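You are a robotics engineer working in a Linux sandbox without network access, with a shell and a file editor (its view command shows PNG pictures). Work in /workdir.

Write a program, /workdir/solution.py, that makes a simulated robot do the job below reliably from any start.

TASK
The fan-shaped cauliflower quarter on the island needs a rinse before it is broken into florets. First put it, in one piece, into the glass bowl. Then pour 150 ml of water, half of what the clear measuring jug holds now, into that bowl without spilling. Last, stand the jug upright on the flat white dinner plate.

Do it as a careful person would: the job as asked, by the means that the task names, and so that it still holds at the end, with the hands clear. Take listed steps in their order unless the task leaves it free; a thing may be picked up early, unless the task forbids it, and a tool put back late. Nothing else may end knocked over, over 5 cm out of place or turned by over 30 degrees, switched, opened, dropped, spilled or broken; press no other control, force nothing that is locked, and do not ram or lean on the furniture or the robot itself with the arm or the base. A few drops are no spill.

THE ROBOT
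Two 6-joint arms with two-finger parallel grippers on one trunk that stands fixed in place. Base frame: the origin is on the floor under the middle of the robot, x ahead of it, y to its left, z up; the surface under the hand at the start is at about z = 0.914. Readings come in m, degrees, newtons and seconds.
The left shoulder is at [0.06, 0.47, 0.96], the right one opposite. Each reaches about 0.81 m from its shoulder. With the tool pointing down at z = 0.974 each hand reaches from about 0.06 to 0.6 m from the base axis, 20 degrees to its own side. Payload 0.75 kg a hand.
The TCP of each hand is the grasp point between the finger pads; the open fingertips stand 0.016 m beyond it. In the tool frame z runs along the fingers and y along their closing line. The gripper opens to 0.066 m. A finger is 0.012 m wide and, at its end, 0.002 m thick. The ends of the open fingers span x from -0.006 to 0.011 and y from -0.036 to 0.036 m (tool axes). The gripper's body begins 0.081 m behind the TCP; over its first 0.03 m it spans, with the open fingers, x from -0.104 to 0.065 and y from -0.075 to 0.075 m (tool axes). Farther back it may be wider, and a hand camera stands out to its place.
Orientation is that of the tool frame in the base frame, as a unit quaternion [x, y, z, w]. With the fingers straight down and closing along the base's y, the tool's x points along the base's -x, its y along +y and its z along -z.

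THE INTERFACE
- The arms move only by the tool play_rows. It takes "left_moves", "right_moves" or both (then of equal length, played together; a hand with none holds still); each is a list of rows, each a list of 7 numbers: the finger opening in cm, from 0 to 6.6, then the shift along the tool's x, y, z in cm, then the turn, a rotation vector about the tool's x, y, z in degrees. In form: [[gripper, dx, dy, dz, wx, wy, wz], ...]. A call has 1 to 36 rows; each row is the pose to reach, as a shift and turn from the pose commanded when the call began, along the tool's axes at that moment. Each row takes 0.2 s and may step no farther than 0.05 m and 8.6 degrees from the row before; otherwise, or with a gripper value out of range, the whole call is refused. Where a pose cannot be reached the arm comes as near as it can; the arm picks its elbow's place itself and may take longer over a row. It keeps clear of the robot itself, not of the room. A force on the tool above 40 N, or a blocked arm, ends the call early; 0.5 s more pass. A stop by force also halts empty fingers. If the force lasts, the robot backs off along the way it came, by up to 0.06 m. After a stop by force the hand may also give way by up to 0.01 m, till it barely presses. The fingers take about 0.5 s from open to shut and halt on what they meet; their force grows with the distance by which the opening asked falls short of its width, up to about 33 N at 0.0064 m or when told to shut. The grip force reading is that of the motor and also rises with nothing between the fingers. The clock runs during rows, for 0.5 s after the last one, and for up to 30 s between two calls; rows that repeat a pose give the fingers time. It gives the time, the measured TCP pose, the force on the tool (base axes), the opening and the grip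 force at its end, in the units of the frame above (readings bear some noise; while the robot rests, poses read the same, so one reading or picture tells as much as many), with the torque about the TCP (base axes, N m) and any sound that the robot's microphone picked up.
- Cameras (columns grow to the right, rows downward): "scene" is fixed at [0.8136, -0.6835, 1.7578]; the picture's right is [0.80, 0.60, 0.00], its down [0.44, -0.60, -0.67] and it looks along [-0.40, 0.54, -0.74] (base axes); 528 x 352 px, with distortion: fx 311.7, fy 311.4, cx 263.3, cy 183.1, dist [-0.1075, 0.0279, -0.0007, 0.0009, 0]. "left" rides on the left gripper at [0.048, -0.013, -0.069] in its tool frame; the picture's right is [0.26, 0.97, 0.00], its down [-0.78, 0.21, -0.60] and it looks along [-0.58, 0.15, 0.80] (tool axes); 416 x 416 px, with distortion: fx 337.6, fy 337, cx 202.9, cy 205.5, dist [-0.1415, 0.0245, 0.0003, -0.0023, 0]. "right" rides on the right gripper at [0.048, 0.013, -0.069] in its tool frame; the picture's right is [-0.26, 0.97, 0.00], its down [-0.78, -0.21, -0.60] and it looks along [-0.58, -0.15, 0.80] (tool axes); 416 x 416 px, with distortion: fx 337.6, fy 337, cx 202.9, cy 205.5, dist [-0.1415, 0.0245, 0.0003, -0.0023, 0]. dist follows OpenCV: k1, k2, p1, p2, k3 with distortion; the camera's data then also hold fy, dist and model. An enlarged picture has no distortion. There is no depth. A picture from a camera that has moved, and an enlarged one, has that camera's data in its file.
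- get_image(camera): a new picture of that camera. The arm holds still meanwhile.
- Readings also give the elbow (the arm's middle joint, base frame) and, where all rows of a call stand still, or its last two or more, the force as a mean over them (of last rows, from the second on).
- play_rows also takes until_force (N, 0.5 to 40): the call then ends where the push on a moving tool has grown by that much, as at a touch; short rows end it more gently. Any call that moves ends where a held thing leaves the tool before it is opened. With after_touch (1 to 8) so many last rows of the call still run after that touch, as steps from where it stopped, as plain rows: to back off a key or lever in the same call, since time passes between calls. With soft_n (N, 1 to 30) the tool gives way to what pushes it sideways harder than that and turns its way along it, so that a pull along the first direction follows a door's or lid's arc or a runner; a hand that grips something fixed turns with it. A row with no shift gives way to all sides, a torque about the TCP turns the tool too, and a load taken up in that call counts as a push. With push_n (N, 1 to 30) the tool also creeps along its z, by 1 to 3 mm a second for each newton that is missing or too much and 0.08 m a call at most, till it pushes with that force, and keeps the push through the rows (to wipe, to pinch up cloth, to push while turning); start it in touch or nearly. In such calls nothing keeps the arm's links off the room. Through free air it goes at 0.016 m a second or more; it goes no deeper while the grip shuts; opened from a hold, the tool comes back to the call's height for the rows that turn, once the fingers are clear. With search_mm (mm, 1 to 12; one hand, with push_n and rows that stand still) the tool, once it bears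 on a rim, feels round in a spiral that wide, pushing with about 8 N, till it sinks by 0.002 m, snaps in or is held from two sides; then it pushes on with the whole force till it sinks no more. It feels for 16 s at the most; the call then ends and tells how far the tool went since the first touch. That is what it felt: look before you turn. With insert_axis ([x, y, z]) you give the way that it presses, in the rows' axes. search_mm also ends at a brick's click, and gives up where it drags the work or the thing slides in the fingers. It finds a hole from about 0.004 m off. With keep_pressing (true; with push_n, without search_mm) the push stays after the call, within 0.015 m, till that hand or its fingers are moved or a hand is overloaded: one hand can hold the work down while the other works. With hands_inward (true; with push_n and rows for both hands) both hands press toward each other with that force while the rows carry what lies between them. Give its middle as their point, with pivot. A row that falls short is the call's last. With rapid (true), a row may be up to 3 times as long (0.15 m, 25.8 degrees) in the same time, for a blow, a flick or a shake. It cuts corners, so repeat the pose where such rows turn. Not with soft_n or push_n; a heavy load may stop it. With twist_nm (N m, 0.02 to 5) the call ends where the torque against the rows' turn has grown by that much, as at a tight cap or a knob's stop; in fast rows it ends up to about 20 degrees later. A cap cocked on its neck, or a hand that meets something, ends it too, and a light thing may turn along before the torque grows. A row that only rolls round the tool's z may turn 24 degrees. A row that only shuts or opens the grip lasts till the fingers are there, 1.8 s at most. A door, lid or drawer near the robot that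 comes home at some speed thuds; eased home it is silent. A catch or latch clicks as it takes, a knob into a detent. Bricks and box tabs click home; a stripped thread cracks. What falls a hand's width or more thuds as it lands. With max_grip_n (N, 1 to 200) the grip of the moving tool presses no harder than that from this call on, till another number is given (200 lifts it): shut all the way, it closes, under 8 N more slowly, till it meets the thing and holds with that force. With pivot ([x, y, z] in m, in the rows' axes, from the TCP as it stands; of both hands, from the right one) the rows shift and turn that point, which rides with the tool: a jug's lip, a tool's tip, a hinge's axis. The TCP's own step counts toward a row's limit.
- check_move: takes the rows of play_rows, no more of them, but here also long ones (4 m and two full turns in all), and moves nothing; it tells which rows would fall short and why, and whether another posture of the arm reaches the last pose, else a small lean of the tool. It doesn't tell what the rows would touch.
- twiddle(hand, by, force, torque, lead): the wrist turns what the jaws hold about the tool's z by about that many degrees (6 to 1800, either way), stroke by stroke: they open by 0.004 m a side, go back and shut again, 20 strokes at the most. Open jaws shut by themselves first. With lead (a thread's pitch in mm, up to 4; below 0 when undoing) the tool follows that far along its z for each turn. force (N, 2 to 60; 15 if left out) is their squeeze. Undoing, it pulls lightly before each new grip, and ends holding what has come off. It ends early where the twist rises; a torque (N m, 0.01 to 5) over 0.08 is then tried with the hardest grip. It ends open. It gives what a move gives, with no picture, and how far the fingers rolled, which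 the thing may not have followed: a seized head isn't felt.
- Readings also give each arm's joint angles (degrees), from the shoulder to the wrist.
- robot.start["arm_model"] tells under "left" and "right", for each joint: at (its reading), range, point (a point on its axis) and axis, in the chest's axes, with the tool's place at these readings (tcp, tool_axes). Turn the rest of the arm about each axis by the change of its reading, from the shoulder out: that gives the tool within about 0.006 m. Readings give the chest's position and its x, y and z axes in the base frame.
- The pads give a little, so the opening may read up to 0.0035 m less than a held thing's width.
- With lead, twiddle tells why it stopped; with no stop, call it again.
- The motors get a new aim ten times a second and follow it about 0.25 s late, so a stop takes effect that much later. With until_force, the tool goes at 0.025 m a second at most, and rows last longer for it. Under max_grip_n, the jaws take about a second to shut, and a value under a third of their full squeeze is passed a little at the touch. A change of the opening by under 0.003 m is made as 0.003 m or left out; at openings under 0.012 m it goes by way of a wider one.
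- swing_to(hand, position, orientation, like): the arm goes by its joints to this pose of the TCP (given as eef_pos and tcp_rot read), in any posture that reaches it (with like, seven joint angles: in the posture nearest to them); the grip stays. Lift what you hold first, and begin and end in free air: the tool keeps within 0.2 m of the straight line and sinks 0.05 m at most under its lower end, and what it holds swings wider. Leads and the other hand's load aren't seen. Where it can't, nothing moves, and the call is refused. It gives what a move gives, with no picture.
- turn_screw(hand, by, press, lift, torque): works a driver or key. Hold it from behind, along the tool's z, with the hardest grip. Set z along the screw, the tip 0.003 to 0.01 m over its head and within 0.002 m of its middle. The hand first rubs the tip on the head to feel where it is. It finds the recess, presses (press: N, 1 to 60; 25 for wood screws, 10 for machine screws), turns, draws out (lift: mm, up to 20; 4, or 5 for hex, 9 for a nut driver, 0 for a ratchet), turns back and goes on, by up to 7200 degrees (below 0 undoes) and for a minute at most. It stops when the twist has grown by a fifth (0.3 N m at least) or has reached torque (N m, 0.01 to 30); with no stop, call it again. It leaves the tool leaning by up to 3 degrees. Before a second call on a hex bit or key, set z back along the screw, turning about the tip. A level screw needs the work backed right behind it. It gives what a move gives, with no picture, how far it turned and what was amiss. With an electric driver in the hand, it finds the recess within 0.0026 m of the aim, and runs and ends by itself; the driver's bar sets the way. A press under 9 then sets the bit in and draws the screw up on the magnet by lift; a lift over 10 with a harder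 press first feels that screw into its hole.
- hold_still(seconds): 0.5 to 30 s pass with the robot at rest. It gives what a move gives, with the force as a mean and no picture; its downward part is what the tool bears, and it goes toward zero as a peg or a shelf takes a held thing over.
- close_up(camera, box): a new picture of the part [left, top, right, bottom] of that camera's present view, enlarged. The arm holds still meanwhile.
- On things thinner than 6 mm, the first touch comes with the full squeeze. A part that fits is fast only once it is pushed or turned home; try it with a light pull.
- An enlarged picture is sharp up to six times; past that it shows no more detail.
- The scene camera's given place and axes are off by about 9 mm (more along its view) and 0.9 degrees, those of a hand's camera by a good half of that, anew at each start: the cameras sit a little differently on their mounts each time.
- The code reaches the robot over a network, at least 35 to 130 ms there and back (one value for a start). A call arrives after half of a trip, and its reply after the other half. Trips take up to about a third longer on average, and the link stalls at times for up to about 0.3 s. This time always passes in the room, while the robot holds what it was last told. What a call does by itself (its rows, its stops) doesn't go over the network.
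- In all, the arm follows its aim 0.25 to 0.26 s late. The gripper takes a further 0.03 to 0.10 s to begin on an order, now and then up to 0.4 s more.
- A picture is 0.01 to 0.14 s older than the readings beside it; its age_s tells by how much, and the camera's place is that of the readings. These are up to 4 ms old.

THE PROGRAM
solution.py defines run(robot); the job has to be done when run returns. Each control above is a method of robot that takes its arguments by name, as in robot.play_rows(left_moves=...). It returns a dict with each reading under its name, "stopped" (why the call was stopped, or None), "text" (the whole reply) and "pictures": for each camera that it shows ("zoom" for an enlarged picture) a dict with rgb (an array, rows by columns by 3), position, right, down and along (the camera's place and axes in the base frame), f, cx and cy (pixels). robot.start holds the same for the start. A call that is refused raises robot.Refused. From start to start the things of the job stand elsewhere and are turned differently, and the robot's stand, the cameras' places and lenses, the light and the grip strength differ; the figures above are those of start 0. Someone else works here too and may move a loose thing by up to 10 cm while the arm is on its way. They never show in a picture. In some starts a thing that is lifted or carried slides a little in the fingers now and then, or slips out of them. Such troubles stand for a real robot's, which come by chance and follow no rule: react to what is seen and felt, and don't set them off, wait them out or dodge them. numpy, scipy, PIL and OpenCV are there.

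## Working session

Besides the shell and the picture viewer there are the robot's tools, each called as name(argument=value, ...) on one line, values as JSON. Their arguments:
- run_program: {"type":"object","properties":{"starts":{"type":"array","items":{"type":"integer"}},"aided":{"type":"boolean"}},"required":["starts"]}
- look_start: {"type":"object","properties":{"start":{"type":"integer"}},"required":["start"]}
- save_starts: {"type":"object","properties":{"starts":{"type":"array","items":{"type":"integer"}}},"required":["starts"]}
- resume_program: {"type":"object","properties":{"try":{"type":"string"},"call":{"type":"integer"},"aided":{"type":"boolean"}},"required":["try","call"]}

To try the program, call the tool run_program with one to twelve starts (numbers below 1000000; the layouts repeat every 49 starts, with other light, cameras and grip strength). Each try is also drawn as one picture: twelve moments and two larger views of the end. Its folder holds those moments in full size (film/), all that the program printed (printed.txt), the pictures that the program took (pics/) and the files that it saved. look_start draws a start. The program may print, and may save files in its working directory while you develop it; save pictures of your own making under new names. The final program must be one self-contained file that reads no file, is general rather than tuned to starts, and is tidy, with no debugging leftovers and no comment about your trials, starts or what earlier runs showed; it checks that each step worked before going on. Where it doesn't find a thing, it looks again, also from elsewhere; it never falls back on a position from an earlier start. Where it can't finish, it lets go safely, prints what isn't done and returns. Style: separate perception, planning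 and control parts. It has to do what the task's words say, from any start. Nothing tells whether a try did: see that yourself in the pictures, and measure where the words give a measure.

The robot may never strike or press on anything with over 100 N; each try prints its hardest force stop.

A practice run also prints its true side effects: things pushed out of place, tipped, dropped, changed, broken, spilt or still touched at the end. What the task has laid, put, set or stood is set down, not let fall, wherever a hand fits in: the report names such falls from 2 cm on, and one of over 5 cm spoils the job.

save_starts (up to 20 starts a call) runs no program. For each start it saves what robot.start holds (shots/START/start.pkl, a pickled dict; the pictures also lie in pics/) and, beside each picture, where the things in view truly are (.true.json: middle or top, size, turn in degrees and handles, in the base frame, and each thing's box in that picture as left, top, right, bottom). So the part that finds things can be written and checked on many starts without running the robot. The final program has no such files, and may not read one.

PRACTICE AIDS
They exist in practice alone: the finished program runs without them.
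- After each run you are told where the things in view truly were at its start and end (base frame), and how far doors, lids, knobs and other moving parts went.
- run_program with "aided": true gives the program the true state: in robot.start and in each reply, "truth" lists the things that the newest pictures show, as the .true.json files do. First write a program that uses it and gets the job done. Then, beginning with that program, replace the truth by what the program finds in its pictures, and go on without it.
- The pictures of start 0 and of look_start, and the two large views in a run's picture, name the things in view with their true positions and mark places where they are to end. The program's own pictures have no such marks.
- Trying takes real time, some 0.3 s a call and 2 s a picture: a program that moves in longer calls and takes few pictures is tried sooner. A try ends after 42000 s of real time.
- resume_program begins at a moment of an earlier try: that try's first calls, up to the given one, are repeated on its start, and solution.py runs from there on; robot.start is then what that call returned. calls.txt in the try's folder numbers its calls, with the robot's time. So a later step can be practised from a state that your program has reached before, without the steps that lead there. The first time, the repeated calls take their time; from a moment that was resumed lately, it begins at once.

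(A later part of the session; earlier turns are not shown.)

```bash
cd /workdir; cat src/a_geometry.py src/f_arm.py; cat dev/dbg.py; cat dev/x11.py; cat dev/x3.py
```

```text
import collections
import contextlib
import copy
import heapq
import itertools

import cv2
import numpy as np
from scipy import ndimage
from scipy.spatial.transform import Rotation

# ----------------------------------------------------------------------------
# Geometry
# ----------------------------------------------------------------------------

X, Y, Z = np.eye(3)
TABLE = 0.914
PORTION = 150.0


def unit(v):
    v = np.asarray(v, float)
    return v / (np.linalg.norm(v, axis=-1, keepdims=True) + 1e-12)


def heading(deg):
    """Level unit vector(s) at the given bearing."""
    a = np.radians(deg)
    return np.stack([np.cos(a), np.sin(a), np.zeros_like(a)], -1)


def bearing(v):
    return float(np.degrees(np.arctan2(v[1], v[0])))


def wrap(deg):
    return (deg + 180.0) % 360.0 - 180.0


def rotation(rotvec_deg):
    return cv2.Rodrigues(np.radians(np.asarray(rotvec_deg, float)))[0]


def rotvec(matrix):
    return Rotation.from_matrix(matrix[:3, :3]).as_rotvec(degrees=True)


def pose(turn=np.eye(3), place=(0, 0, 0)):
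    T = np.eye(4)
    T[:3, :3], T[:3, 3] = turn, place
    return T


def inverse(T):
    return np.linalg.inv(T)


def apply(T, points):
    return np.asarray(points, float) @ T[:3, :3].T + T[:3, 3]


def frame(z_axis, y_axis, place):
    """The pose with this z axis whose y axis is nearest to the given one."""
    z = unit(z_axis)
    y = unit(y_axis - z * np.dot(y_axis, z))
    return pose(np.column_stack([np.cross(y, z), y, z]), place)


def aimed(towards, pitch, place):
    """The tool pointing at a bearing and pitched down, its fingers closing level."""
    ahead = heading(towards)
    return frame(ahead * np.cos(np.radians(pitch)) - Z * np.sin(np.radians(pitch)), np.cross(Z, ahead), place)


def shifted(T, by):
    return pose(T[:3, :3], T[:3, 3] + by)


def backed(T, distance):
    """The tool pose drawn back along its own fingers."""
    return shifted(T, -distance * T[:3, 2])


def turned(T, rotvec_deg, centre):
    R = rotation(rotvec_deg)
    return pose(R @ T[:3, :3], centre + R @ (T[:3, 3] - centre))


def spins(T, angles):
    return [turned(T, Z * a, T[:3, 3]) for a in angles]


def upright_turn(T):
    """The shortest turn from upright to the lean of T."""
    return pose(rotation(unit(np.cross(Z, T[:3, 2])) * tilt_of(T)))


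def standing(place, yaw=0.0, height=TABLE):
    return pose(rotation(Z * yaw), (place[0], place[1], height))


def yaw_of(T):
    return bearing(T[:3, 0])


def tilt_of(T):
    return float(np.degrees(np.arccos(np.clip(T[2, 2], -1, 1))))


def gap(A, B):
    """Distance (m) and angle (degrees) between two poses."""
    return np.linalg.norm(A[:3, 3] - B[:3, 3]), np.linalg.norm(rotvec(inverse(A) @ B))


def level_distance(a, b):
    return float(np.hypot(a[0] - b[0], a[1] - b[1]))


def between(A, B, step, turn):
    """Poses after A up to B, at most step (m) and turn (degrees) apart."""
    distance, angle = gap(A, B)
    count = max(1, int(np.ceil(max(distance / step, angle / turn))))
    spin = rotvec(inverse(A) @ B)
    return [pose(A[:3, :3] @ rotation(spin * s), A[:3, 3] + (B[:3, 3] - A[:3, 3]) * s)
            for s in np.arange(1, count + 1) / count]


def through(poses, step, turn):
    """The path from the first pose through the others, in short steps."""
    return poses[:1] + [T for A, B in zip(poses, poses[1:]) for T in between(A, B, step, turn)]


# ----------------------------------------------------------------------------
# Planning: reach and clearance
# ----------------------------------------------------------------------------


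class Arm:
    """Closed-form kinematics of one arm, and the room that it takes up."""

    UPPER, FOREARM, HAND = np.hypot(0.3, 0.06), 0.3, 0.2
    CRANK = np.arctan2(0.06, 0.3)
    # With less reach to spare than this, a loaded arm may read its own friction as a great force.
    EASY_SPARE = 0.12
    # Balls (x, y, z, radius) that cover the gripper, in the tool frame.
    BALLS = np.array([(0, 0.025, 0, 0.012), (0, -0.025, 0, 0.012), (0, 0.032, -0.035, 0.018),
                      (0, -0.032, -0.035, 0.018), (0, 0.042, -0.07, 0.025), (0, -0.042, -0.07, 0.025),
                      (0, 0.045, -0.098, 0.032), (0, -0.045, -0.098, 0.032), (0.043, 0, -0.085, 0.022),
                      (-0.075, 0, -0.1, 0.032), (0, 0, -0.115, 0.042), (0, 0, -0.16, 0.04),
                      (0, 0, -0.2, 0.04)])

    def __init__(self, side, start):
        model = start["arm_model"][side]
        self.side = side
        self.shoulder = np.add(start["chest position"], model["point"][1])
        self.signs = np.array([-1, 1, 1, -1, 1, -1] if side == "left" else [1] * 6)
        self.low, self.high = np.delete(np.array(model["range"], float), 2, axis=0).T

    def solve(self, poses):
        """For each pose: the joint angles (wrist bent forward), the elbow and the reach to spare."""
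        poses = np.asarray(poses)
        wrist = poses[:, :3, 3] - self.HAND * poses[:, :3, 2] - self.shoulder
        span = np.linalg.norm(wrist, axis=1)
        spare = self.UPPER + self.FOREARM - span
        span = np.clip(span, 0.05, self.UPPER + self.FOREARM - 1e-5)
        swivel = np.arctan2(wrist[:, 1], wrist[:, 0])
        lean = (np.arctan2(np.hypot(wrist[:, 0], wrist[:, 1]), wrist[:, 2])
                - np.arccos((self.UPPER ** 2 + span ** 2 - self.FOREARM ** 2) / (2 * self.UPPER * span)))
        bend = np.arccos((span ** 2 - self.UPPER ** 2 - self.FOREARM ** 2) / (2 * self.UPPER * self.FOREARM))
        forearm = Rotation.from_euler("ZY", np.column_stack([swivel, lean + bend])).as_matrix()
        M = forearm.transpose(0, 2, 1) @ poses[:, :3, :3]
        joints = np.column_stack([swivel, lean - self.CRANK, bend + self.CRANK,
                                  np.arctan2(M[:, 1, 2], M[:, 0, 2]), np.arccos(np.clip(M[:, 2, 2], -1, 1)),
                                  np.arctan2(M[:, 2, 1], -M[:, 2, 0])])
        elbow = self.shoulder + self.UPPER * (np.sin(lean)[:, None] * heading(np.degrees(swivel))
                                              + np.cos(lean)[:, None] * Z)
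        return np.degrees(joints) * self.signs, elbow, spare

    def tool_poses(self, joints):
        swivel, lean, bend, *wrist = np.radians(np.asarray(joints) * self.signs).T
        upper, forearm = (Rotation.from_euler("ZY", np.column_stack([swivel, a]))
                          for a in (lean + self.CRANK, lean + bend))
        turns = (forearm * Rotation.from_euler("ZYZ", np.column_stack(wrist))).as_matrix()
        places = (self.shoulder + upper.apply(Z * self.UPPER) + forearm.apply(Z * self.FOREARM)
                  + turns[:, :, 2] * self.HAND)
        return [pose(R, p) for R, p in zip(turns, places)]

    def postures(self, poses):
        """The two ways in which the wrist can follow the poses, as joint angles."""
        joints = self.solve(poses)[0]
        for way in (joints, joints * (1, 1, 1, 1, -1, 1) + (0, 0, 0, 180, 0, 180)):
            way = way.copy()
            way[0] = wrap(way[0])
            yield np.unwrap(way, period=360, axis=0)

    def way(self, poses, now):
        """The joint angles along the poses for an arm that begins near the angles now."""
        return min(self.postures(poses), key=lambda way: np.abs(way[0] - now).sum())

    def play(self, way):
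        """The degrees by which the joints stay clear of their stops."""
        return np.minimum(way - self.low, self.high - way).min()

    def strain(self, poses, now=None, loaded=False):
        """How awkward a path is (inf if it cannot be followed), and the posture to begin it in."""
        spare = self.solve(poses)[2].min()
        cost = penalty(spare, 0.008, 0.06)
        if loaded:
            cost = 3 * penalty(spare, 0.012, self.EASY_SPARE) + 12 * penalty(spare, 0.012, 0.07)
        ways = list(self.postures(poses)) if now is None else [self.way(poses, now)]
        costs = [penalty(self.play(way), 5, 30) + 0.3 * penalty(np.abs(way[:, 4]).min(), 5 if loaded else -1, 15)
                 + 0.1 * np.abs(way[:, 3]).max() / 180 for way in ways]
        return cost + min(costs), ways[int(np.argmin(costs))][0]

    def balls(self, poses):
        """Balls that cover the gripper and the forearm at each pose."""
        poses = np.asarray(poses)
        hand = placed_balls(poses, self.BALLS)
        wrist, elbow = hand[:, -1:], np.insert(self.solve(poses)[1], 3, 0.04, axis=1)[:, None]
        return np.concatenate([hand, wrist + (elbow - wrist) * np.linspace(0.2, 1, 5)[:, None]], axis=1)


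def penalty(room, least, ample):
    """0 with ample room, rising to 1 with the least room, inf below that."""
    return np.inf if room < least else max(0.0, (ample - room) / (ample - least)) ** 2


def placed_balls(poses, balls):
    poses = np.asarray(poses)
    centres = balls[:, :3] @ poses[:, :3, :3].transpose(0, 2, 1) + poses[:, None, :3, 3]
    return np.concatenate([centres, np.broadcast_to(balls[:, 3:], centres.shape[:2] + (1,))], axis=2)


def clearance(balls, things):
    """The least gap between the balls and the things ({kind: pose}), each taken as a cone on the table."""
    x, y, z, radius = np.reshape(balls, (-1, 4)).T[:, :, None]
    cx, cy, foot, top, height = np.array([(*T[:2, 3], *kind.SOLID) for kind, T in things.items()]).T
    beside = np.hypot(x - cx, y - cy) - foot - (top - foot) * np.clip((z - TABLE) / height, 0, 1)
    above = z - TABLE - height
    outside = np.hypot(np.maximum(beside, 0), np.maximum(above, 0))
    return float(np.min(outside + np.minimum(np.maximum(beside, above), 0) - radius))


def separation(balls, others):
    a, b = np.reshape(balls, (-1, 1, 4)), np.reshape(others, (1, -1, 4))
    return float(np.min(np.linalg.norm(a[..., :3] - b[..., :3], axis=2) - a[..., 3] - b[..., 3]))


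def without(things, kind):
    return {k: T for k, T in things.items() if k is not kind}


def tool_cost(arm, poses, things, now=None, loaded=False):
    """The cost of taking the tool along the poses (inf if it cannot be done), and the posture to begin in."""
    cost, posture = arm.strain(poses, now, loaded)
    if np.isfinite(cost):
        cost += penalty(clearance(arm.balls(poses), things), 0.012, 0.045)
    return cost, posture


def free_route(arm, start, now, goal, posture, things, other_arm):
    """Legs through free air to a goal in a given posture: (pose, None) goes straight, (pose, joints) swings."""
    def room(poses):
        balls = arm.balls(poses)
        return min(clearance(balls, things), separation(balls, other_arm) - 0.02,
                   np.min(balls[..., 2] - balls[..., 3]) - TABLE)

    def straight(A, B, joints):
        """The joints at the end of a straight move; None if it is blocked or comes nearer to things than its ends."""
        path = through([A, B], 0.02, 5)
        way, spare = arm.way(path, joints), arm.solve(path)[2]
        followed = (spare.min() > min(0.002, spare[0] - 0.001) and arm.play(way) > min(0, arm.play(way[0]) - 1)
                    and np.abs(np.diff(way, axis=0)).max() < 30)
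        return way[-1] if followed and room(path) > min(0.035, room([A]) - 0.005, room([B]) - 0.005) else None

    def exits(T, joints):
        """Short moves from a pose, upwards and towards the shoulder: (length, pose, joints)."""
        inwards = unit((arm.shoulder - T[:3, 3]) * (1, 1, 0))
        for length, way in itertools.product(np.arange(0.04, 0.25, 0.04), (Z + 0.4 * inwards, 0.5 * Z + inwards)):
            U = shifted(T, length * way)
            if (end := straight(T, U, joints)) is not None:
                yield length, U, end
        yield 0.0, T, joints

    end = straight(start, goal, now) if gap(start, goal)[0] < 0.15 else None
    if end is not None and np.abs(end - posture).max() < 30:
        return [(goal, None)]
    pairs = sorted(itertools.product(exits(start, now), exits(goal, posture)), key=lambda p: p[0][0] + p[1][0])
    for margin, ((up, A, first), (down, B, last)) in itertools.product((0.045, 0.025), pairs):
        if room(arm.tool_poses(np.linspace(first, last, 30))) > margin:
            return [(A, None)] * bool(up) + [(B, last)] + [(goal, None)] * bool(down)
    return None


def viewpoints(arm, camera, point, distance, things, other_arm, like=None):
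    """Tool poses, with postures, from which the hand's camera has a clear view of the point; best first.

    Postures near the one to be like are favoured.
    """
    options, outward = [], bearing(point - arm.shoulder)
    favoured, weight = (outward, 0.0013) if like is None else (bearing(arm.tool_poses([like])[0][:3, 2]), 0.01)
    for aside, pitch, far in itertools.product(range(-90, 91, 15), (65, 75, 85), (1.0, 1.25, 1.6)):
        T = aimed(outward + aside, pitch, np.zeros(3))
        eye = T @ camera @ pose(rotation(X * 7))
        T = shifted(T, point - eye[:3, 3] - distance * far * eye[:3, 2])
        cost, posture = arm.strain([T], like)
        balls = arm.balls([T])
        sight = np.insert(point - np.outer(np.linspace(0.02, distance * far, 12), eye[:3, 2]), 3, 0, axis=1)
        cost += (penalty(clearance(balls, things), 0.035, 0.07) + penalty(separation(balls, other_arm), 0.07, 0.14)
                 + 2 * penalty(separation(sight, other_arm), -0.05, 0.07) + 0.5 * (far - 1))
        cost += 0.02 * abs(pitch - 75) + weight * abs(wrap(outward + aside - favoured))
        if np.isfinite(cost):
            options.append((cost, T, posture))
    return [option[1:] for option in sorted(options, key=lambda option: option[0])]




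# ======== debug hooks (dev only) ========
import time as _time, traceback as _tb, pickle as _pk
_S = {'n': 0, 'truth': None, 'space': None, 'k': 0}
_log = open('log.txt', 'w')
def L(*a, show=False):
    s = ' '.join(str(x) for x in a); _log.write(f"[{_S['n']}] {s}\n"); _log.flush()
    if show: print(f"[{_S['n']}]", s)
def mm(v): return (np.asarray(v) * 1000).round().astype(int).tolist()
def tr(name):
    for t in _S['truth'] or []:
        if name in t['name']: return (t['centre'], t['yaw'], t['tilt'], t['foot_top_z'][0])
def desc(T): return f"{T[:3,3].round(3).tolist()} yaw {yaw_of(T):.0f} tilt {tilt_of(T):.1f}"
def _wrap(cls, name):
    def deco(f):
        old = getattr(cls, name)
        setattr(cls, name, lambda self, *a, **k: f(old, self, *a, **k))
    return deco
@_wrap(Link, 'call')
def _(old, self, control, **a):
    r = old(self, control, **a); _S['n'] += 1
    if r.get('truth'): _S['truth'] = r['truth']
    if r.get('stopped'): L('STOP', r['stopped'][:200]); 'force' in r['stopped'] or print(_S['n'], r['stopped'][11:60])
    return r
@_wrap(Cameras, 'view')
def _(old, self, camera, *a):
    v = old(self, camera, *a); v.tag = f"{_S['n']:03d}{camera[0]}"
    _pk.dump(dict(pose=v.pose, focal=v.focal, centre=v.centre, lens=v.lens, doubt=v.doubt, png=cv2.imencode('.png', v.rgb)[1], hidden=np.packbits(v.hidden), truth=_S['truth'], extra={k: (h.pose, h.width, h.joints) for k, h in self.hands.items()}), open(f'v{v.tag}.pkl', 'wb'))
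    return v
def _dump(view, shape, T, score):
    if not hasattr(view, 'im') or view.im.shape != view.rgb.shape:
        view.im = view.rgb[:, :, ::-1].copy(); view.im[view.hidden, 0] = 120; view.row = 0
    for c in outline_of(shape, view, T):
        for u, v in np.round(c.seen(view, T)[0]).astype(int):
            if 0 <= u < view.im.shape[1] and 0 <= v < view.im.shape[0]: view.im[v:v + 2, u:u + 2] = (0, 0, 255)
    view.row += 1; cv2.putText(view.im, f'{score:.2f}', (3, 14 + 14 * view.row), 0, .45, (0, 255, 0), 1)
    cv2.imwrite(f'o{view.tag}.jpg', view.im)
_depth = [0]
def _fitter(name, shape_of):
    old = globals()[name]
    def f(view, *a, **k):
        _depth[0] += 1
        try: r = old(view, *a, **k)
        finally: _depth[0] -= 1
        if not _depth[0] and hasattr(view, 'tag'):
            g = a[0] if name == 'fit_quarter' else a[1]; g = g[0] if isinstance(g, list) else g
            shape = shape_of(a); _dump(view, shape, r[1], r[0]); L('  fit', view.tag, getattr(shape, '__qualname__', '').split('.')[0], f'{r[0]:.2f}', desc(r[1]), 'd', mm((r[1] - g)[:3, 3]), rotvec(r[1] @ inverse(g)).round(1).tolist())
            _pk.dump((name, g, r), open(f'f{view.tag}_{view.row}.pkl', 'wb'))
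        return r
    globals()[name] = f
for _n in ('fit_near', 'fit_around', 'fit_jug', 'nudge'): _fitter(_n, lambda a: a[0])
_fitter('fit_quarter', lambda a: Quarter.outline)
_wl = water_level
def water_level(view, T, *a):
    r = _wl(view, T, *a); _dump(view, Jug.shore(r[1]), pose((inverse(upright_turn(T)) @ T)[:3, :3], apply(T, Z * r[1])), r[0]); L('  level', view.tag, f'{r[0]:.2f} {r[1]*1000:.1f} mm {Jug.volume(r[1]):.0f} ml'); return r
_pl = paleness
def paleness(*a):
    r = _pl(*a); L('  pale', round(r, 2)); return r
def _step(cls, name, show=False):
    @_wrap(cls, name)
    def _(old, self, *a, **k):
        L(name, '...'); _S['space'] = self if isinstance(self, Workspace) else self.space
        if name != 'let_go': _S['trace'] = {'prop_up': 'quarter', 'set_down': 'jug'}.get(name)
        try: r = old(self, *a, **k)
        except Setback as e: L(name, 'SETBACK', str(e)[:120], show=False); raise
        sp = self if isinstance(self, Workspace) else self.space; h = sp.holder or getattr(self, 'hand', None)
        L(name, 'ok', f"t={sp.link.readings['time']:.0f}", '' if h is None else f"w={h.width} g={h.reading('grip_force')} err={mm((h.pose - h.goal)[:3, 3])} F={np.linalg.norm(h.reading('contact_force')):.0f} q={h.joints.round().tolist()}", r if isinstance(r, (float, bool, np.bool_)) else '', tr('quarter' if cls is QuarterJob else 'jug'), show=show)
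        return r
for _n in ('step', 'done', 'prop_up', 'pinch', 'bring_over_bowl', 'lower', 'move_into_bowl', 'recover'): _step(QuarterJob, _n)
for _n in ('step', 'done', 'take', 'turn', 'lift', 'carry', 'close_in', 'tilt', 'set_down', 'let_go', 'recover'): _step(JugJob, _n)
_step(Workspace, 'survey')
@_wrap(JugJob, 'plan')
def _(old, self, *a):
    c = old(self, *a); L('plan', c.grip.arm.side, 'handle' if c.grip.carries else 'rim', c.side, desc(c.path[-1]), 'h', round(c.path[1][2, 3] - TABLE, 2)); return c
@_wrap(Dosing, 'next_tilt')
def _(old, self, left):
    t = self.tilt; r = old(self, left); L(f'left {left:.0f} goal {self.goal:.0f} next {r and round(r,1)}', show=True); return r
@_wrap(Link, 'call')
def _(old, self, control, **a):
    r = old(self, control, **a)
    if control == 'hold_still' and a['seconds'] > 3: L('  still', tr('jug'))
    elif control == 'play_rows' and _S.get('trace'):
        h = _S['space'].hands['left' if 'left_moves' in a else 'right']; L('   >', tr(_S['trace']), 'err', mm((h.pose - h.goal)[:3, 3]))
    return r
@_wrap(QuarterJob, 'choose_hand')
def _(old, self, Q, m):
    r = old(self, Q, m); L('choose', m.__name__, r[0].side, round(gap(r[1], getattr(m, 'STRAIGHT', r[1]))[1])); return r
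@_wrap(JugJob, 'adjust')
def _(old, self, seen, point, limit):
    sp = self.space; exp = self.hand.pose @ inverse(self.held); s0 = sp.cameras.scene_shift.copy(); r = old(self, seen, point, limit); J = self.hand.pose @ inverse(self.held); ref = Bowl if np.any(point) else Plate
    e = ''
    if _S['truth']:
        t, b = tr('jug'), tr('bowl' if ref is Bowl else 'plate')
        e = f"err {mm(apply(J, (.012, 0, .072)) - sp.things[ref][:3, 3] * (1, 1, 0) - t[0] + np.multiply(b[0], (1, 1, 0)))} z seen/fk {mm([apply(T, (.012, 0, .072))[2] - t[0][2] for T in (seen.pose, exp)])} yaw {wrap(yaw_of(seen.pose) - t[1]):.0f} tilt {tilt_of(seen.pose):.1f}/{t[2]}"
    L('  REL', seen.view.tag, f"{seen.score:.2f} {e} chg {rotvec(inverse(exp) @ seen.pose).round(1).tolist()} shift {mm(sp.cameras.scene_shift - s0)[:2]} w {self.hand.width}")
    return r
@_wrap(Feeling, 'note')
def _(old, self, d, w):
    old(self, d, w); L('  feel', mm(d), w, mm(self.estimate()))
@_wrap(JugJob, 'width_at')
def _(old, self, tool):
    r = old(self, tool); L('  width', r, tr('jug')); return r
_data = open('data.pkl', 'wb')
@_wrap(Hand, 'check')
def _(old, self, reply):
    _pk.dump(dict(n=_S['n'], side=self.side, aim=self.aim, goal=self.goal, pose=self.pose, q=self.joints, f=self.reading('contact_force'), m=self.reading('wrist_torque'), w=self.width, g=self.reading('grip_force'), held=_S['space'].holder is self, stop=reply['stopped'], text=reply['text'], trail=self.trail, truth=_S['truth']), _data); _data.flush()
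    return old(self, reply)
_run = run
def run(robot):
    _S['truth'] = robot.start.get('truth')
    try: _run(robot)
    except Exception: L(_tb.format_exc()); L(_tb.format_exc().strip().split('\n')[-1][:150], show=True)
@_wrap(JugJob, 'inspect')
def _(old, self, hand, carry):
    r = old(self, hand, carry); t = tr('jug')
    if t: L('  inspect err', mm((self.space.things[Jug][:3, 3] - t[0] + .012 * heading(t[1]))[:2]), round(wrap(yaw_of(self.space.things[Jug]) - t[1])), 'from', mm(apply(inverse(r @ carry.grip.tool), hand.pose[:3, 3])), round(gap(r @ carry.grip.tool, hand.pose)[1]), t)
    return r
def run(robot):
    _S['truth'] = robot.start.get('truth')
    try: _exp(robot)
    except Exception: L(_tb.format_exc()); print(_tb.format_exc()[-200:])
VARIANTS=[('pad',30,.066,3,30,0),('deepT',30,.066,3,30,.02),('deep',30,.066,3,0,.02),('p45',45,.06,3,0,0.002)]; CYCLES=26
_rec=[]
def _exp(robot):
    sp=Workspace(robot); sp.survey()
    for name,pitch,z,splay,pre,extra in VARIANTS:
        Grip.PITCH,Grip.SPLAY,Grip.ON_HANDLE,Grip.FEELING_DROP=pitch,splay,np.array([Jug.HANDLE,0,z]),0
        job=JugJob(sp)
        for _ in range(6):
            try:
                job.last_rest=sp.locate(Jug); job.take(job.plan())
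                if job.grip.carries: break
                job.turn(job.plan_onward())
            except Setback as e: print('sb',str(e)[:30]); job.recover()
        else: return
        h,J=job.hand,job.last_rest
        if extra: job.width_at(job.grip.away(h.goal,-extra)); job.held=inverse(J)@h.goal
        G=job.held; out=[f'{name} {h.side[0]} g{h.reading("grip_force"):.0f} w{h.width*1000:.1f}']; last=[None]; r0=[None]
        sp.cameras.view(h.side)
        def note(tag='',force=False):
            t=tr('jug'); E=h.pose@inverse(G); r=(apply(inverse(E),t[0])-(.012,0,.072))*1000*(1,np.sign(G[1,2]),1)
            if r0[0] is None: r0[0]=r
            _rec.append((name,tag,sp.link.readings['time'],h.width,t[2]-tilt_of(E),wrap(t[1]-yaw_of(E))*np.sign(G[1,2]),r-r0[0],t)); _pk.dump(_rec,open('rec.pkl','wb'))
            if force: out.append(f"{tag}:{h.width*1000:.1f} t{t[2]} "+','.join(f'{x:.0f}' for x in r-r0[0]))
        def at(a,dz,dy=0.,yaw=0.): 
            T=turned(J,-J[:3,1]*a,apply(J,(-Jug.FOOT,0,0))); T=shifted(T,Z*dz+J[:3,1]*dy); return turned(T,Z*yaw,T[:3,3])@G
        note(); more=0.
        try:
            h.load(Hand.JUG_TRAIL)
            if pre: h.follow([at(a,.002) for a in np.arange(2,pre+1,2)],step=.007)
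            h.follow([at(pre or -4,.04)],step=.007,rest=2); h.trim(1); note('up',True)
            for c in range(CYCLES):
                more=max(0,-_rec[-1][6][2]/1000-.008)
                for dz,dy,yaw in ((.055,0,0),(.055,.015,5),(.04,-.015,-5),(.04,0,0)):
                    h.follow([at(pre or -4,dz+more,dy,yaw)],step=.008,turn=3,rest=0); note(c)
            note('end',True); sp.cameras.view(h.side); h.follow([at(pre or -4,.008+more)],step=.005,rest=0)
            if pre: h.follow([at(a,.004+more) for a in np.arange(pre,-1,-2)],step=.007)
            h.unload(); h.follow([at(0,more-.004)],step=.004,turn=1,rest=3); job.let_go()
        except Setback as e: note('LOST' if h.width<.003 else str(e)[:30],True); job.recover()
        print(' | '.join(out))
        if tr('jug')[2]>20: return
def run(robot):
    _S['truth'] = robot.start.get('truth')
    try:
        space = Workspace(robot); space.survey(); job = JugJob(space); job.TRIES = 8; print(job.complete())
    except Exception: L(_tb.format_exc()); L(_tb.format_exc().strip().split('\n')[-1][:150], show=True)
```

```bash
cd /workdir; cat dev/lg.sh dev/lib.py dev/ed.py; for r in 045_start57 046_start57; do echo == $r; grep -E "feel|width|close_in|inspect|fit .*[lr] Jug" runs/$r/log.txt | cut -c1-170 | head -24; done
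```

```text
#!/bin/bash
# lg.sh run_start from_call [to_call]
awk -v a=$2 -v b=${3:-9999} '/^\[/{n=substr($1,2)+0; if(n>=a&&n<=b && $0!~/\.\.\.$/ && $0!~/Traceback/) print}' /workdir/runs/$1/log.txt | sed 's/, /,/g; s/  */ /g' | cut -c1-190
import glob, json, pickle, sys
for f in sorted(glob.glob('/workdir/src/[a-y]*.py')): exec(compile(open(f).read(),f,'exec'))
np.set_printoptions(suppress=True,linewidth=170,precision=3)
def load(f):
    p=json.load(open(f[:-4]+'.json')); p={k:(np.array(v) if isinstance(v,list) else v) for k,v in p.items()}; p['rgb']=cv2.imread(f)[:,:,::-1].copy(); return p
def shot(s): return pickle.load(open(f'/workdir/shots/{s}/start.pkl','rb'))
def truth(s): 
    T=json.load(open(f'/workdir/shots/{s%49}/pics/000_scene.true.json'))['things']
    return {k:t for t in T for k in('quarter','bowl','jug','plate') if k in t['name'] and 'white' not in t['name']}
def draw(view,shape,T,im=None,col=(0,0,255),k=1):
    if im is None: im=cv2.resize(view.rgb[:,:,::-1],None,fx=k,fy=k,interpolation=cv2.INTER_CUBIC)
    for c in outline_of(shape,view,T):
        for p in c.seen(view,T)[0]:
            u,v=np.round((p+.5)*k-.5).astype(int)
            if 0<=u<im.shape[1] and 0<=v<im.shape[0]: im[v:v+2,u:u+2]=col
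    return im
def sheet(ims,cols,out='view/a.png',k=1):
    H=max(i.shape[0] for i in ims); W=max(i.shape[1] for i in ims); t=[]
    for i in ims:
        c=np.zeros((H,W,3),np.uint8); c[:i.shape[0],:i.shape[1]]=i; t.append(c)
    while len(t)%cols: t.append(t[0]*0)
    im=np.vstack([np.hstack(t[i:i+cols]) for i in range(0,len(t),cols)])
    cv2.imwrite(out,cv2.resize(im,None,fx=k,fy=k,interpolation=cv2.INTER_AREA))
def label(im,s): cv2.putText(im,str(s),(3,14),0,.5,(0,255,0),1); return im
def vload(f, hide=True):
    d=pickle.load(open(f,'rb')); rgb=cv2.imdecode(d['png'],1)
    v=View(dict(right=d['pose'][:3,0],down=d['pose'][:3,1],along=d['pose'][:3,2],position=d['pose'][:3,3],f=d['focal'][0],fy=d['focal'][1],cx=d['centre'][0],cy=d['centre'][1],dist=d['lens'],rgb=rgb),d['doubt'])
    if hide: v.hidden=np.unpackbits(d['hidden'])[:v.hidden.size].reshape(v.hidden.shape).astype(bool)
    v.truth=d['truth']; v.extra=d.get('extra'); return v
def data(run):
    f=open(f'/workdir/runs/{run}/data.pkl','rb'); D=[]
    while 1:
        try: D.append(pickle.load(f))
        except EOFError: return D
def jac(arm,q):
    Ts=arm.tool_poses(np.vstack([q,q+np.eye(6)*.01]))
    return np.array([np.r_[(T-Ts[0])[:3,3],np.radians(rotvec(T@inverse(Ts[0])))] for T in Ts[1:]]).T/np.radians(.01)
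def sub(p, old, new, n=1):
    p='/workdir/src/'+p if '/' not in p else p
    s=open(p).read(); assert old in s, (p, old[:60]); open(p,'w').write(s.replace(old,new,n))
def block(p, start, end, new):
    p='/workdir/src/'+p if '/' not in p else p
    s=open(p).read(); a=s.index(start); b=len(s) if end is None else s.index(end,a+len(start)); open(p,'w').write(s[:a]+new+s[b:])
== 045_start57
[13]   fit 013r Jug 0.51 [0.497, -0.086, 0.91] yaw 97 tilt 4.4 d [-8, 8, -4] [-2.2, 3.9, -0.5]
[14]   inspect err [8, -4] 0 from [30, 9, -119] 27 ([0.501, -0.061, 0.986], 98.0, 0, 0.914)
[15] close_in ...
[17]   fit 017r Jug 0.46 [0.499, -0.084, 0.908] yaw 94 tilt 2.8 d [-2, -1, -9] [0.6, -1.5, -3.3]
[17] close_in ok t=25 w=0.0661 g=0.1 err=[0, 1, -2] F=6 q=[44.0, 10.0, 77.0, 9.0, 53.0, -11.0]  ([0.501, -0.061, 0.986], 98.0, 0, 0.914)
[25]   width 0.0042 ([0.499, -0.059, 0.987], 98.0, 0, 0.914)
[35]   fit 035r Jug 0.54 [0.496, -0.088, 0.906] yaw 127 tilt 2.8 d [-9, -8, -8] [-1.8, 2.2, -0.5]
[36]   inspect err [5, -6] -1 from [-44, -56, -168] 43 ([0.492, -0.065, 0.986], 128.0, 0, 0.914)
[37] close_in ...
[39]   fit 039r Jug 0.59 [0.506, -0.092, 0.916] yaw 126 tilt 2.3 d [5, -8, 4] [0.6, -0.2, -0.6]
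[39] close_in ok t=66 w=0.0655 g=0.0 err=[1, -1, 0] F=16 q=[61.0, 10.0, 107.0, -69.0, 24.0, 83.0]  ([0.492, -0.065, 0.986], 128.0, 0, 0.914)
[44]   width 0.0087 ([0.497, -0.064, 0.987], 128.0, 0, 0.914)
[44]   feel 13 0.0087 [4, 5]
[49]   width 0.0087 ([0.501, -0.062, 0.987], 127.0, 1, 0.914)
[49]   feel 17 0.0087 [6, 4]
[52]   width 0.009 ([0.502, -0.06, 0.987], 126.0, 0, 0.914)
[52]   feel 19 0.009 [8, 3]
[55]   width 0.009 ([0.503, -0.06, 0.987], 126.0, 0, 0.914)
[55]   feel 21 0.009 [11, 3]
[60]   width 0.0095 ([0.504, -0.06, 0.987], 126.0, 1, 0.914)
[130]   fit 130r Jug 0.56 [0.509, -0.079, 0.906] yaw 125 tilt 3.5 d [-21, -6, -8] [-1.9, 2.9, -0.4]
[131]   inspect err [10, -7] -1 from [-17, -32, -165] 31 ([0.502, -0.055, 0.986], 126.0, 0, 0.914)
[132] close_in ...
[134]   fit 134r Jug 0.59 [0.515, -0.082, 0.915] yaw 125 tilt 2.4 d [1, -7, 1] [0.6, -0.8, 0.1]
== 046_start57
[13]   fit 013r Jug 0.51 [0.497, -0.086, 0.91] yaw 97 tilt 4.5 d [-8, 8, -4] [-2.3, 3.9, -0.6]
[14]   inspect err [8, -4] 0 from [30, 8, -121] 27 ([0.501, -0.061, 0.986], 98.0, 0, 0.914)
[15] close_in ...
[17]   fit 017r Jug 0.47 [0.499, -0.084, 0.908] yaw 94 tilt 2.7 d [-2, -1, -9] [1.0, -1.5, -2.9]
[17] close_in ok t=26 w=0.0661 g=0.1 err=[0, 0, -4] F=5 q=[44.0, 10.0, 76.0, 8.0, 54.0, -11.0]  ([0.501, -0.061, 0.986], 98.0, 0, 0.914)
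[25]   width 0.005 ([0.499, -0.061, 0.987], 96.0, 0, 0.914)
[35]   fit 035r Jug 0.54 [0.496, -0.091, 0.906] yaw 125 tilt 2.9 d [-8, -8, -8] [-1.8, 2.3, -0.6]
[36]   inspect err [6, -6] -1 from [-56, -60, -178] 44 ([0.491, -0.067, 0.986], 126.0, 0, 0.914)
[39] close_in ...
[41]   fit 041r Jug 0.62 [0.507, -0.094, 0.916] yaw 125 tilt 1.0 d [6, -8, 4] [0.9, -1.8, 0.4]
[41] close_in ok t=71 w=0.0661 g=0.1 err=[-3, 2, 1] F=16 q=[62.0, 12.0, 107.0, -75.0, 26.0, 92.0]  ([0.491, -0.067, 0.986], 126.0, 0, 0.914)
[50]   width 0.009 ([0.494, -0.067, 0.987], 124.0, 0, 0.914)
[50]   feel 13 0.009 [5, 5]
[54]   width 0.0095 ([0.499, -0.064, 0.987], 122.0, 0, 0.914)
[54]   feel 18 0.0095 [11, 4]
[58]   width 0.0095 ([0.506, -0.06, 0.987], 121.0, 0, 0.914)
[58]   feel 24 0.0095 [15, 3]
[63]   width 0.0098 ([0.509, -0.058, 0.987], 121.0, 0, 0.914)
[63]   feel 28 0.0098 [20, 3]
[68]   width 0.0095 ([0.508, -0.057, 0.987], 121.0, 0, 0.914)
```

```bash
cd /workdir; for r in runs/036_* runs/045_* runs/046_*; do echo -n "$r: "; grep -E "feel |take ok" $r/log.txt | awk '{ if ($2=="feel") printf "%s:%.1f ", $3, $4*1000; else printf "-> %s %s | ", $5, $6 }'; echo; done | cut -c1-420; ls runs/046_start58 | grep -E "^v.*[lr].pkl"
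```

```text
runs/036_start50: -> w=0.0058 g=16.1 | -> w=0.0058 g=15.7 | 13:9.6 20:9.6 26:9.6 -> w=0.0096 g=27.1 | 13:8.7 17:6.7 -> w=0.0096 g=27.0 | 13:9.6 20:9.0 24:8.7 -> w=0.0096 g=26.8 | 13:9.6 20:9.0 24:9.0 -> w=0.0096 g=26.8 | 13:6.1 5:9.0 -> w=0.0099 g=27.1 | 13:9.6 20:8.4 -> w=0.0096 g=26.6 | 
runs/036_start51: -> w=0.007 g=21.0 | 13:8.6 16:8.2 -> w=0.0097 g=33.0 | 13:6.6 6:9.4 -> w=0.0097 g=33.2 | 13:6.2 5:8.6 -> w=0.0101 g=33.1 | 
runs/036_start52: -> w=0.0034 g=16.1 | 13:6.1 5:8.8 -> w=0.0102 g=33.5 | 13:5.8 5:8.5 -> w=0.0105 g=33.1 | 
runs/036_start53: 13:6.2 5:9.0 -> w=0.0098 g=32.2 | 13:5.3 5:8.4 -> w=0.0098 g=33.0 | 
runs/036_start54: 13:8.8 17:8.5 18:8.3 -> w=0.0097 g=33.0 | -> w=0.0036 g=17.0 | -> w=0.0065 g=13.5 | 13:6.2 5:9.4 -> w=0.01 g=32.9 | 13:8.3 14:8.5 -> w=0.0095 g=32.9 | 
runs/036_start55: 13:7.0 6:8.8 -> w=0.01 g=20.8 | 13:5.9 5:8.5 -> w=0.0102 g=21.0 | 13:6.1 5:8.9 -> w=0.0101 g=21.1 | 
runs/036_start56: -> w=0.0057 g=16.6 | 13:6.5 5:8.7 -> w=0.0099 g=31.6 | 13:6.5 5:9.5 -> w=0.0095 g=31.6 | 
runs/036_start57: -> w=0.0056 g=16.7 | 13:6.4 5:8.7 -> w=0.0098 g=33.5 | 13:5.9 5:9.0 -> w=0.0104 g=33.4 | 
runs/036_start58: 13:6.4 5:8.7 -> w=0.0101 g=22.1 | 13:6.7 6:9.2 -> w=0.0104 g=22.5 | 
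runs/036_start59: -> w=0.0048 g=15.9 | 13:6.7 6:9.3 -> w=0.0096 g=30.5 | 13:6.1 5:9.0 -> w=0.0096 g=31.2 | 13:6.1 5:8.6 -> w=0.0099 g=30.7 | 
runs/036_start60: 13:8.4 15:7.1 -> w=0.0097 g=23.4 | 13:9.7 20:9.2 25:9.7 -> w=0.0097 g=23.0 | 13:8.8 17:8.8 20:8.8 -> w=0.0099 g=23.0 | 13:9.5 20:9.5 25:9.7 
runs/036_start63: -> w=0.0058 g=13.8 | 13:6.4 5:9.9 -> w=0.0099 g=22.8 | -> w=0.0052 g=12.7 | 13:6.1 5:9.3 -> w=0.0101 g=23.1 | 
runs/045_start50: -> w=0.0049 g=15.9 | 13:8.7 17:7.5 -> w=0.0096 g=27.2 | 13:8.7 17:8.7 19:8.4 -> w=0.0096 g=27.2 | -> w=0.0046 g=16.4 | 13:8.7 17:8.7 19:8.4 -> w=0.0096 g=27.2 | 
runs/045_start54: -> w=0.0049 g=16.6 | 13:8.8 17:8.8 20:9.5 25:9.5 -> w=0.0097 g=33.3 | 13:8.5 16:8.2 -> w=0.0095 g=33.0 | -> w=0.0048 g=16.9 | 13:5.9 5:8.1 -> w=0.0104 g=33.5 | 
runs/045_start57: -> w=0.0042 g=16.5 | 13:8.7 17:8.7 19:9.0 21:9.0 -> w=0.0095 g=33.1 | 13:9.0 18:9.5 24:9.2 27:9.8 -> w=0.0092 g=32.7 | 
runs/045_start58: 13:5.6 5:7.6 3:9.0 -> w=0.0101 g=21.9 | 13:5.9 5:8.1 -> w=0.0101 g=21.9 | 13:6.7 6:9.0 -> w=0.0101 g=22.1 | 
runs/045_start63: -> w=0.0061 g=22.4 | 13:7.8 11:9.0 -> w=0.0099 g=23.5 | -> w=0.0661 g=0.0 | 13:6.1 5:8.7 -> w=0.0104 g=22.8 | 
runs/046_start50: -> w=0.0049 g=16.2 | 13:8.4 15:6.7 -> w=0.0096 g=26.7 | 13:8.4 15:8.4 -> w=0.0096 g=27.4 | 13:8.7 17:8.1 -> w=0.0096 g=27.1 | 13:8.4 15:8.1 13:9.0 18:9.0 22:9.0 25:8.7 -> w=0.0061 g=16.0 | 13:8.4 15:8.7 16:8.1 -> w=0.0041 g=16.5 | 13:9.3 19:9.0 23:8.7 
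runs/046_start53: -> w=0.0048 g=16.2 | 13:6.2 5:9.0 -> w=0.0095 g=33.2 | 13:6.4 5:9.8 -> w=0.0098 g=33.1 | 13:6.7 6:9.5 -> w=0.0098 g=33.2 | 13:8.1 13:8.1 13:8.4 15:8.4 
runs/046_start54: 
runs/046_start57: -> w=0.005 g=17.0 | 13:9.0 18:9.5 24:9.5 28:9.8 -> w=0.0095 g=33.3 | 
runs/046_start58: 13:6.7 6:9.5 -> w=0.0101 g=21.5 | 
v013r.pkl
v018r.pkl
v032r.pkl
```

```bash
cd /workdir; for r in 046_start50 046_start53 046_start57 045_start58 045_start63 045_start54; do echo $r; ls runs/$r | grep -E "^v.*[lr].pkl" | while read f; do b=${f#v}; b=${b%.pkl}; [ -f runs/$r/o$b.jpg ] || echo -n "$b "; done; echo; cat runs/$r/printed.txt | grep -E "pad|deep|p45|low|base" | cut -c1-200; done
```

```text
046_start50
063r 171r 209r 317r 355r 514r 
pad r g27 w9.6 | up:9.6 t32 -10,-3,-19 | end:9.6 t36 -11,-3,-42
deepT r g27 w8.7 | up:8.7 t35 -10,-3,-25 | end:4.9 t35 -9,-13,-30
deep r g28 w7.0 | up:7.0 t1 -2,-4,-4 | end:2.0 t20 -0,-24,-19
046_start53
058r 166r 201r 309r 347r 454r 
pad r g33 w9.5 | up:9.5 t33 -6,-3,-6 | end:9.5 t35 -6,-3,-18
deepT r g32 w6.2 | up:6.2 t35 -5,-9,-9 | end:4.2 t36 -5,-14,-14
deep r g33 w6.2 | up:6.4 t2 0,-2,-26 | end:6.7 t6 -0,-8,-33
046_start57
069r 
pad r g33 w9.5 | up:9.5 t37 -8,7,-7 | LOST:0.0 t87 -75,130,-107
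045_start58
039r 129r 236r 
low r g22 w10.1 | up:10.6 t4 2,8,-10 | 5:11.8 t9 5,11,-19 | 7:12.0 t10 6,11,-25 | 8:11.5 t8 6,8,-30 | 11:10.9 t8 5,13,-30 | ..10 | 13:10.4 t5 4,8,-32 | end:10.4 t5 4,8,-32
base r g22 w10.1 | up:10.4 t4 6,11,-9 | 2:10.1 t8 6,16,-11 | end:10.1 t11 6,16,-10
045_start63
056l 085r 153l 
low l g24 w9.9 | up:9.9 t3 1,-6,-6 | stopped in row 5 (left hand): :10.1 t7 2,-6,-7
045_start54
060r 148r 262r 
low r g33 w9.7 | up:9.4 t2 1,-1,-5 | 7:9.6 t6 2,-5,-12 | end:9.4 t8 3,-8,-14
base r g34 w10.4 | up:9.5 t2 3,8,-3 | 6:9.6 t9 4,10,-7 | 12:9.7 t11 3,6,-8 | end:9.6 t11 3,5,-9
```

```bash
cd /workdir; cat src/c_edges.py
```

```text
# ----------------------------------------------------------------------------
# Perception: pictures, and outlines fitted to their edges
# ----------------------------------------------------------------------------

# What an edge looks like: the mix of log colour channels that falls when it is
# crossed outwards, or None for any step or thin line.
PALE = (-0.7, 0.0, 1.0)
DARK = (-1.0, 0.0, 0.0)
LINE = None


class View:
    """A picture with its camera; doubt is how far the camera's height (m) and tilt (degrees) may be off."""

    def __init__(self, picture, doubt=(0.009, 1.0)):
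        self.doubt = doubt
        axes = np.column_stack([picture[k] for k in ("right", "down", "along")])
        self.pose = pose(Rotation.from_matrix(axes).as_matrix(), picture["position"])
        self.focal = np.array([picture["f"], picture.get("fy", picture["f"])], float)
        self.centre = np.array([picture["cx"], picture["cy"]], float)
        self.lens = np.array(picture.get("dist", np.zeros(5)), float)
        self.rgb = np.asarray(picture["rgb"])
        self.size = np.array(self.rgb.shape[1::-1])
        self.log = cv2.GaussianBlur(np.log(self.rgb.astype(np.float32) + 15), (0, 0), 0.6)
        self.hidden = np.zeros(self.rgb.shape[:2], bool)
        self.edges = {}

    @property
    def eye(self):
        return self.pose[:3, 3]

    def halved(self):
        """The same view at half the resolution, in which soft edges are sharper."""
        half = copy.copy(self)
        half.rgb = cv2.resize(self.rgb, None, fx=0.5, fy=0.5, interpolation=cv2.INTER_AREA)
        half.focal, half.centre, half.size = self.focal / 2, self.centre / 2 - 0.25, self.size // 2
        half.log, half.hidden, half.edges = np.log(half.rgb.astype(np.float32) + 15), self.hidden[::2, ::2], {}
        return half

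    def project(self, points):
        local = apply(inverse(self.pose), points)
        depth = np.maximum(local[..., 2], 1e-3)
        x, y = local[..., 0] / depth, local[..., 1] / depth
        k1, k2, p1, p2 = self.lens[:4]
        r2 = np.minimum(x * x + y * y, 2.0)
        scale = 1 + k1 * r2 + k2 * r2 * r2
        u = x * scale + 2 * p1 * x * y + p2 * (r2 + 2 * x * x)
        v = y * scale + p1 * (r2 + 2 * y * y) + 2 * p2 * x * y
        return np.stack([u, v], -1) * self.focal + self.centre

    def hide_arm(self, balls):
        """Disregard what is dark in and around the balls that cover an arm."""
        discs = np.zeros(self.hidden.shape, np.uint8)
        for ball in balls[apply(inverse(self.pose), balls[:, :3])[:, 2] > 0.05]:
            u, v = np.clip(self.project(ball[:3]), -5000, 5000).astype(int).tolist()
            cv2.circle(discs, (u, v), int(self.scale(ball[:3]) * (ball[3] + 0.02)), 1, -1)
        dark = ndimage.binary_opening((discs > 0) & (self.log.max(axis=2) < np.log(110)), iterations=2)
        self.hidden |= ndimage.binary_dilation(dark, iterations=4)

    def hide_solid(self, corners):
        """Disregard the part of the picture that a convex solid covers."""
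        cover = np.zeros(self.hidden.shape, np.uint8)
        cv2.fillConvexPoly(cover, cv2.convexHull(self.project(corners).astype(np.int32)), 1)
        self.hidden |= ndimage.binary_dilation(cover, iterations=5)

    def scale(self, point):
        """Pixels to the metre at a point."""
        return self.focal[0] / max((point - self.eye) @ self.pose[:3, 2], 0.02)

    def frames(self, pixels, margin=2):
        return np.all((pixels > margin) & (pixels < self.size - 1 - margin), axis=-1)

    def shows(self, pixels):
        u, v = np.moveaxis(np.clip(pixels, 0, self.size - 1).astype(int), -1, 0)
        return self.frames(pixels) & ~self.hidden[v, u]

    def sample(self, pixels, image=None):
        image = self.log if image is None else image
        grid = pixels.reshape(len(pixels), -1, 2).astype(np.float32)
        values = cv2.remap(image, grid, None, cv2.INTER_LINEAR, borderMode=cv2.BORDER_REPLICATE)
        return values.reshape(pixels.shape[:-1] + image.shape[2:])

    def edge_profiles(self, pixels, normals, kind, reach):
        """Edge strength (0 to 1) at each offset from -reach to reach along the normals."""
        across = np.arange(-reach - 4, reach + 5)
        line = pixels[:, None] + across[None, :, None] * normals[:, None]
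        sideways = normals[:, None, ::-1] * (1, -1)
        strip = np.mean([self.sample(line + s * sideways) for s in (-3, -1.5, 0, 1.5, 3)], axis=0)
        if kind is LINE:
            slope = ndimage.gaussian_filter1d(strip, 0.8, axis=1, order=1)
            bend = ndimage.correlate1d(strip, [-0.3, -0.15, 0.9, -0.15, -0.3], axis=1)
            energy = np.sqrt(np.mean(slope ** 2 + bend ** 2, axis=2))
            half = 0.025
        else:
            energy = np.maximum(-ndimage.gaussian_filter1d(strip @ kind, 0.8, axis=1, order=1), 0)
            half = 0.04
        crest = energy / (ndimage.maximum_filter1d(energy, 5, axis=1) + 1e-9)
        strength = energy ** 2 / (energy ** 2 + half ** 2) * crest ** 4
        return (strength * self.shows(line))[:, 4:-4]

    def edge_maps(self, kind, slack):
        """For each of 12 directions of the normal, how clearly such an edge passes within slack pixels."""
        if kind not in self.edges:
            image = self.log if kind is LINE else self.log @ np.float32(kind)[:, None]
            du, dv, duu, duv, dvv = (ndimage.gaussian_filter(image, (0.7, 0.7, 0), order=order) for order in
                                     ((0, 1, 0), (1, 0, 0), (0, 2, 0), (1, 1, 0), (2, 0, 0)))
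            maps = []
            for c, s, _ in heading(np.arange(12) * 30.0).astype(np.float32):
                stroke = np.zeros((7, 7), np.float32)
                for k in np.linspace(-3, 3, 13):
                    stroke[round(3 + k * c), round(3 - k * s)] += 1 / 13
                slope = cv2.filter2D(c * du + s * dv, -1, stroke)
                if kind is LINE:
                    bend = cv2.filter2D(c * c * duu + 2 * c * s * duv + s * s * dvv, -1, stroke)
                    power = np.mean(slope ** 2 + bend ** 2, axis=2) / 0.025 ** 2
                else:
                    power = np.minimum(slope, 0) ** 2 / 0.04 ** 2
                maps.append(power / (power + 1) * ~self.hidden)
            self.edges[kind] = maps
        disc = cv2.getStructuringElement(cv2.MORPH_ELLIPSE, (2 * slack + 1,) * 2)
        maps = np.array([cv2.dilate(m, disc) for m in self.edges[kind]])
        return maps - 0.35 * (np.roll(maps, 3, axis=0) + np.roll(maps, -3, axis=0))


class Curve:
    """Points on an edge, each with the edge's direction and a direction that leads outwards."""

    def __init__(self, points, along, outward, kind):
        self.points, self.along, self.outward, self.kind = points, along, outward, kind

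    @classmethod
    def through(cls, corners, inside, kind, spacing=0.003):
        """The polyline through the corners; inside is a point on its inner side."""
        corners = np.asarray(corners, float)
        points, along = [], []
        for a, b in zip(corners, corners[1:]):
            count = max(1, round(np.linalg.norm(b - a) / spacing))
            points += [a + (b - a) * (i + 0.5) / count for i in range(count)]
            along += [unit(b - a)] * count
        return cls(np.array(points), np.array(along), unit(np.array(points) - inside), kind)

    @classmethod
    def ring(cls, radius, height, kind, count=72):
        outward = heading(np.arange(count) * 360 / count)
        points = outward * np.reshape(radius, (-1, 1)) + Z * height
        return cls(points, unit(np.roll(points, -1, 0) - np.roll(points, 1, 0)), outward, kind)

    def part(self, keep, outward=None):
        outward = self.outward[keep] if outward is None else np.tile(outward, (keep.sum(), 1))
        return Curve(self.points[keep], self.along[keep], outward, self.kind)

    def tube(self, eye, axis, half_along_axis, half_across):
        """The two edges that the eye sees of a bar of oval section which follows this curve."""
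        sideways = unit(np.cross(self.along, eye - self.points))
        across = np.cross(self.along, axis)
        edge = ((sideways @ axis)[:, None] * axis * half_along_axis ** 2
                + np.sum(sideways * across, axis=1, keepdims=True) * across * half_across ** 2)
        edge /= np.sqrt(np.sum(edge * sideways, axis=1, keepdims=True))
        return [Curve(self.points + s * edge, self.along, s * sideways, self.kind) for s in (-1, 1)]

    def seen(self, view, T):
        """Pixels and outward normals of the curve on a thing at pose T."""
        pixels, ahead, out = view.project(apply(T, [self.points, self.points + 1e-4 * self.along,
                                                    self.points + 1e-4 * self.outward]))
        normals = unit(ahead - pixels)[:, ::-1] * (1, -1)
        flip = np.sum(normals * (out - pixels), axis=1) < 0
        return pixels, np.where(flip[:, None], -normals, normals)


def outline_of(shape, view, T):
    return shape(apply(inverse(T), view.eye))


def agreement(view, shape, T, slack=1):
    """How well (0 to 1) the shape's outline at pose T lies on the picture's edges."""
    total = count = 0
    for curve in outline_of(shape, view, T):
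        pixels, normals = curve.seen(view, T)
        total += view.edge_profiles(pixels, normals, curve.kind, slack).max(axis=1).sum()
        count += np.where(view.shows(pixels), 1.0, 0.3).sum()
    return total / max(count, 1)


def align(view, shape, placed, spread, widest):
    """Pull an outline onto the picture's edges, searching ever more narrowly from widest pixels down.

    placed(x) is the thing's pose for the unknowns x, expected at 0 with the given spread.
    """
    spread = np.asarray(spread, float)
    x = np.zeros(len(spread))
    for width in (w for w in (12, 10, 8, 6, 4, 3, 2, 1.5, 1, 1) if w <= widest):
        T = placed(x * spread)
        nudged = [placed((x + 0.01 * e) * spread) for e in np.eye(len(x))]
        offsets = np.arange(-int(3 * width), int(3 * width) + 1)
        slopes, profiles = [], []
        for curve in outline_of(shape, view, T):
            pixels, normals = curve.seen(view, T)
            moved = view.project(np.array([apply(N, curve.points) for N in nudged])) - pixels
            slopes.append(np.sum(moved * normals, axis=2).T / 0.01)
            profiles.append(view.edge_profiles(pixels, normals, curve.kind, offsets[-1]))
        slope, profile = np.vstack(slopes), np.vstack(profiles)
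        step = np.zeros(len(x))
        for _ in range(5):
            pull = profile * np.exp(-0.5 * ((offsets - (slope @ step)[:, None]) / width) ** 2)
            mass = pull.sum(axis=1) + 1e-9
            weight = 0.3 * mass / (mass + 0.3) / width ** 2
            target = pull @ offsets / mass
            step = np.linalg.solve(slope.T @ (slope * weight[:, None]) + np.eye(len(x)),
                                   slope.T @ (weight * target) - x)
        x = x + step
    return placed(x * spread)


def scan(view, shape, guesses, reach, step, keep):
    """Slide each guessed pose over a level grid; the best places, well apart, come first."""
    middle = apply(guesses[0], np.vstack([c.points for c in outline_of(shape, view, guesses[0])]).mean(axis=0))
    slack = max(1, round(0.6 * step * view.scale(middle)))
    xs, ys = (np.arange(-r, r + step / 2, step) for r in np.broadcast_to(reach, 2))
    grid = np.stack(np.broadcast_arrays(xs[:, None], ys, 0.0), -1).reshape(-1, 3)
    grid = grid[view.frames(view.project(middle + grid), -0.3 * view.size[1])]
    tiles = np.round(grid / 0.2) @ (1000, 1, 0)
    scores, maps = np.zeros((len(guesses), len(grid))), {}
    for (i, guess), tile in itertools.product(enumerate(guesses), np.unique(tiles)):
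        shifts = grid[tiles == tile]
        T = shifted(guess, shifts.mean(axis=0))
        total = count = 0
        for curve in outline_of(shape, view, T):
            if curve.kind not in maps:
                maps[curve.kind] = view.edge_maps(curve.kind, slack)
            normals = curve.seen(view, T)[1][::2]
            direction = np.round(np.arctan2(normals[:, 1], normals[:, 0]) * 6 / np.pi).astype(int) % 12
            pixels = view.project(apply(guess, curve.points[::2]) + shifts[:, None])
            u, v = np.moveaxis(np.clip(pixels + 0.5, 0, view.size - 1).astype(int), -1, 0)
            shown = view.shows(pixels)
            total = total + np.sum(maps[curve.kind][direction, v, u] * shown, axis=1)
            count = count + np.sum(np.where(shown, 1.0, 0.4), axis=1)
        scores[i, tiles == tile] = total / count
    found = []
    while len(found) < keep and scores.size and scores.max() > 0:
        i, j = np.unravel_index(scores.argmax(), scores.shape)
        found.append((scores[i, j], shifted(guesses[i], grid[j])))
        alike = np.array([gap(guesses[i], g)[1] < 25 for g in guesses])
        scores[np.ix_(alike, np.linalg.norm(grid - grid[j], axis=1) < 4 * step)] = 0
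    return found
```

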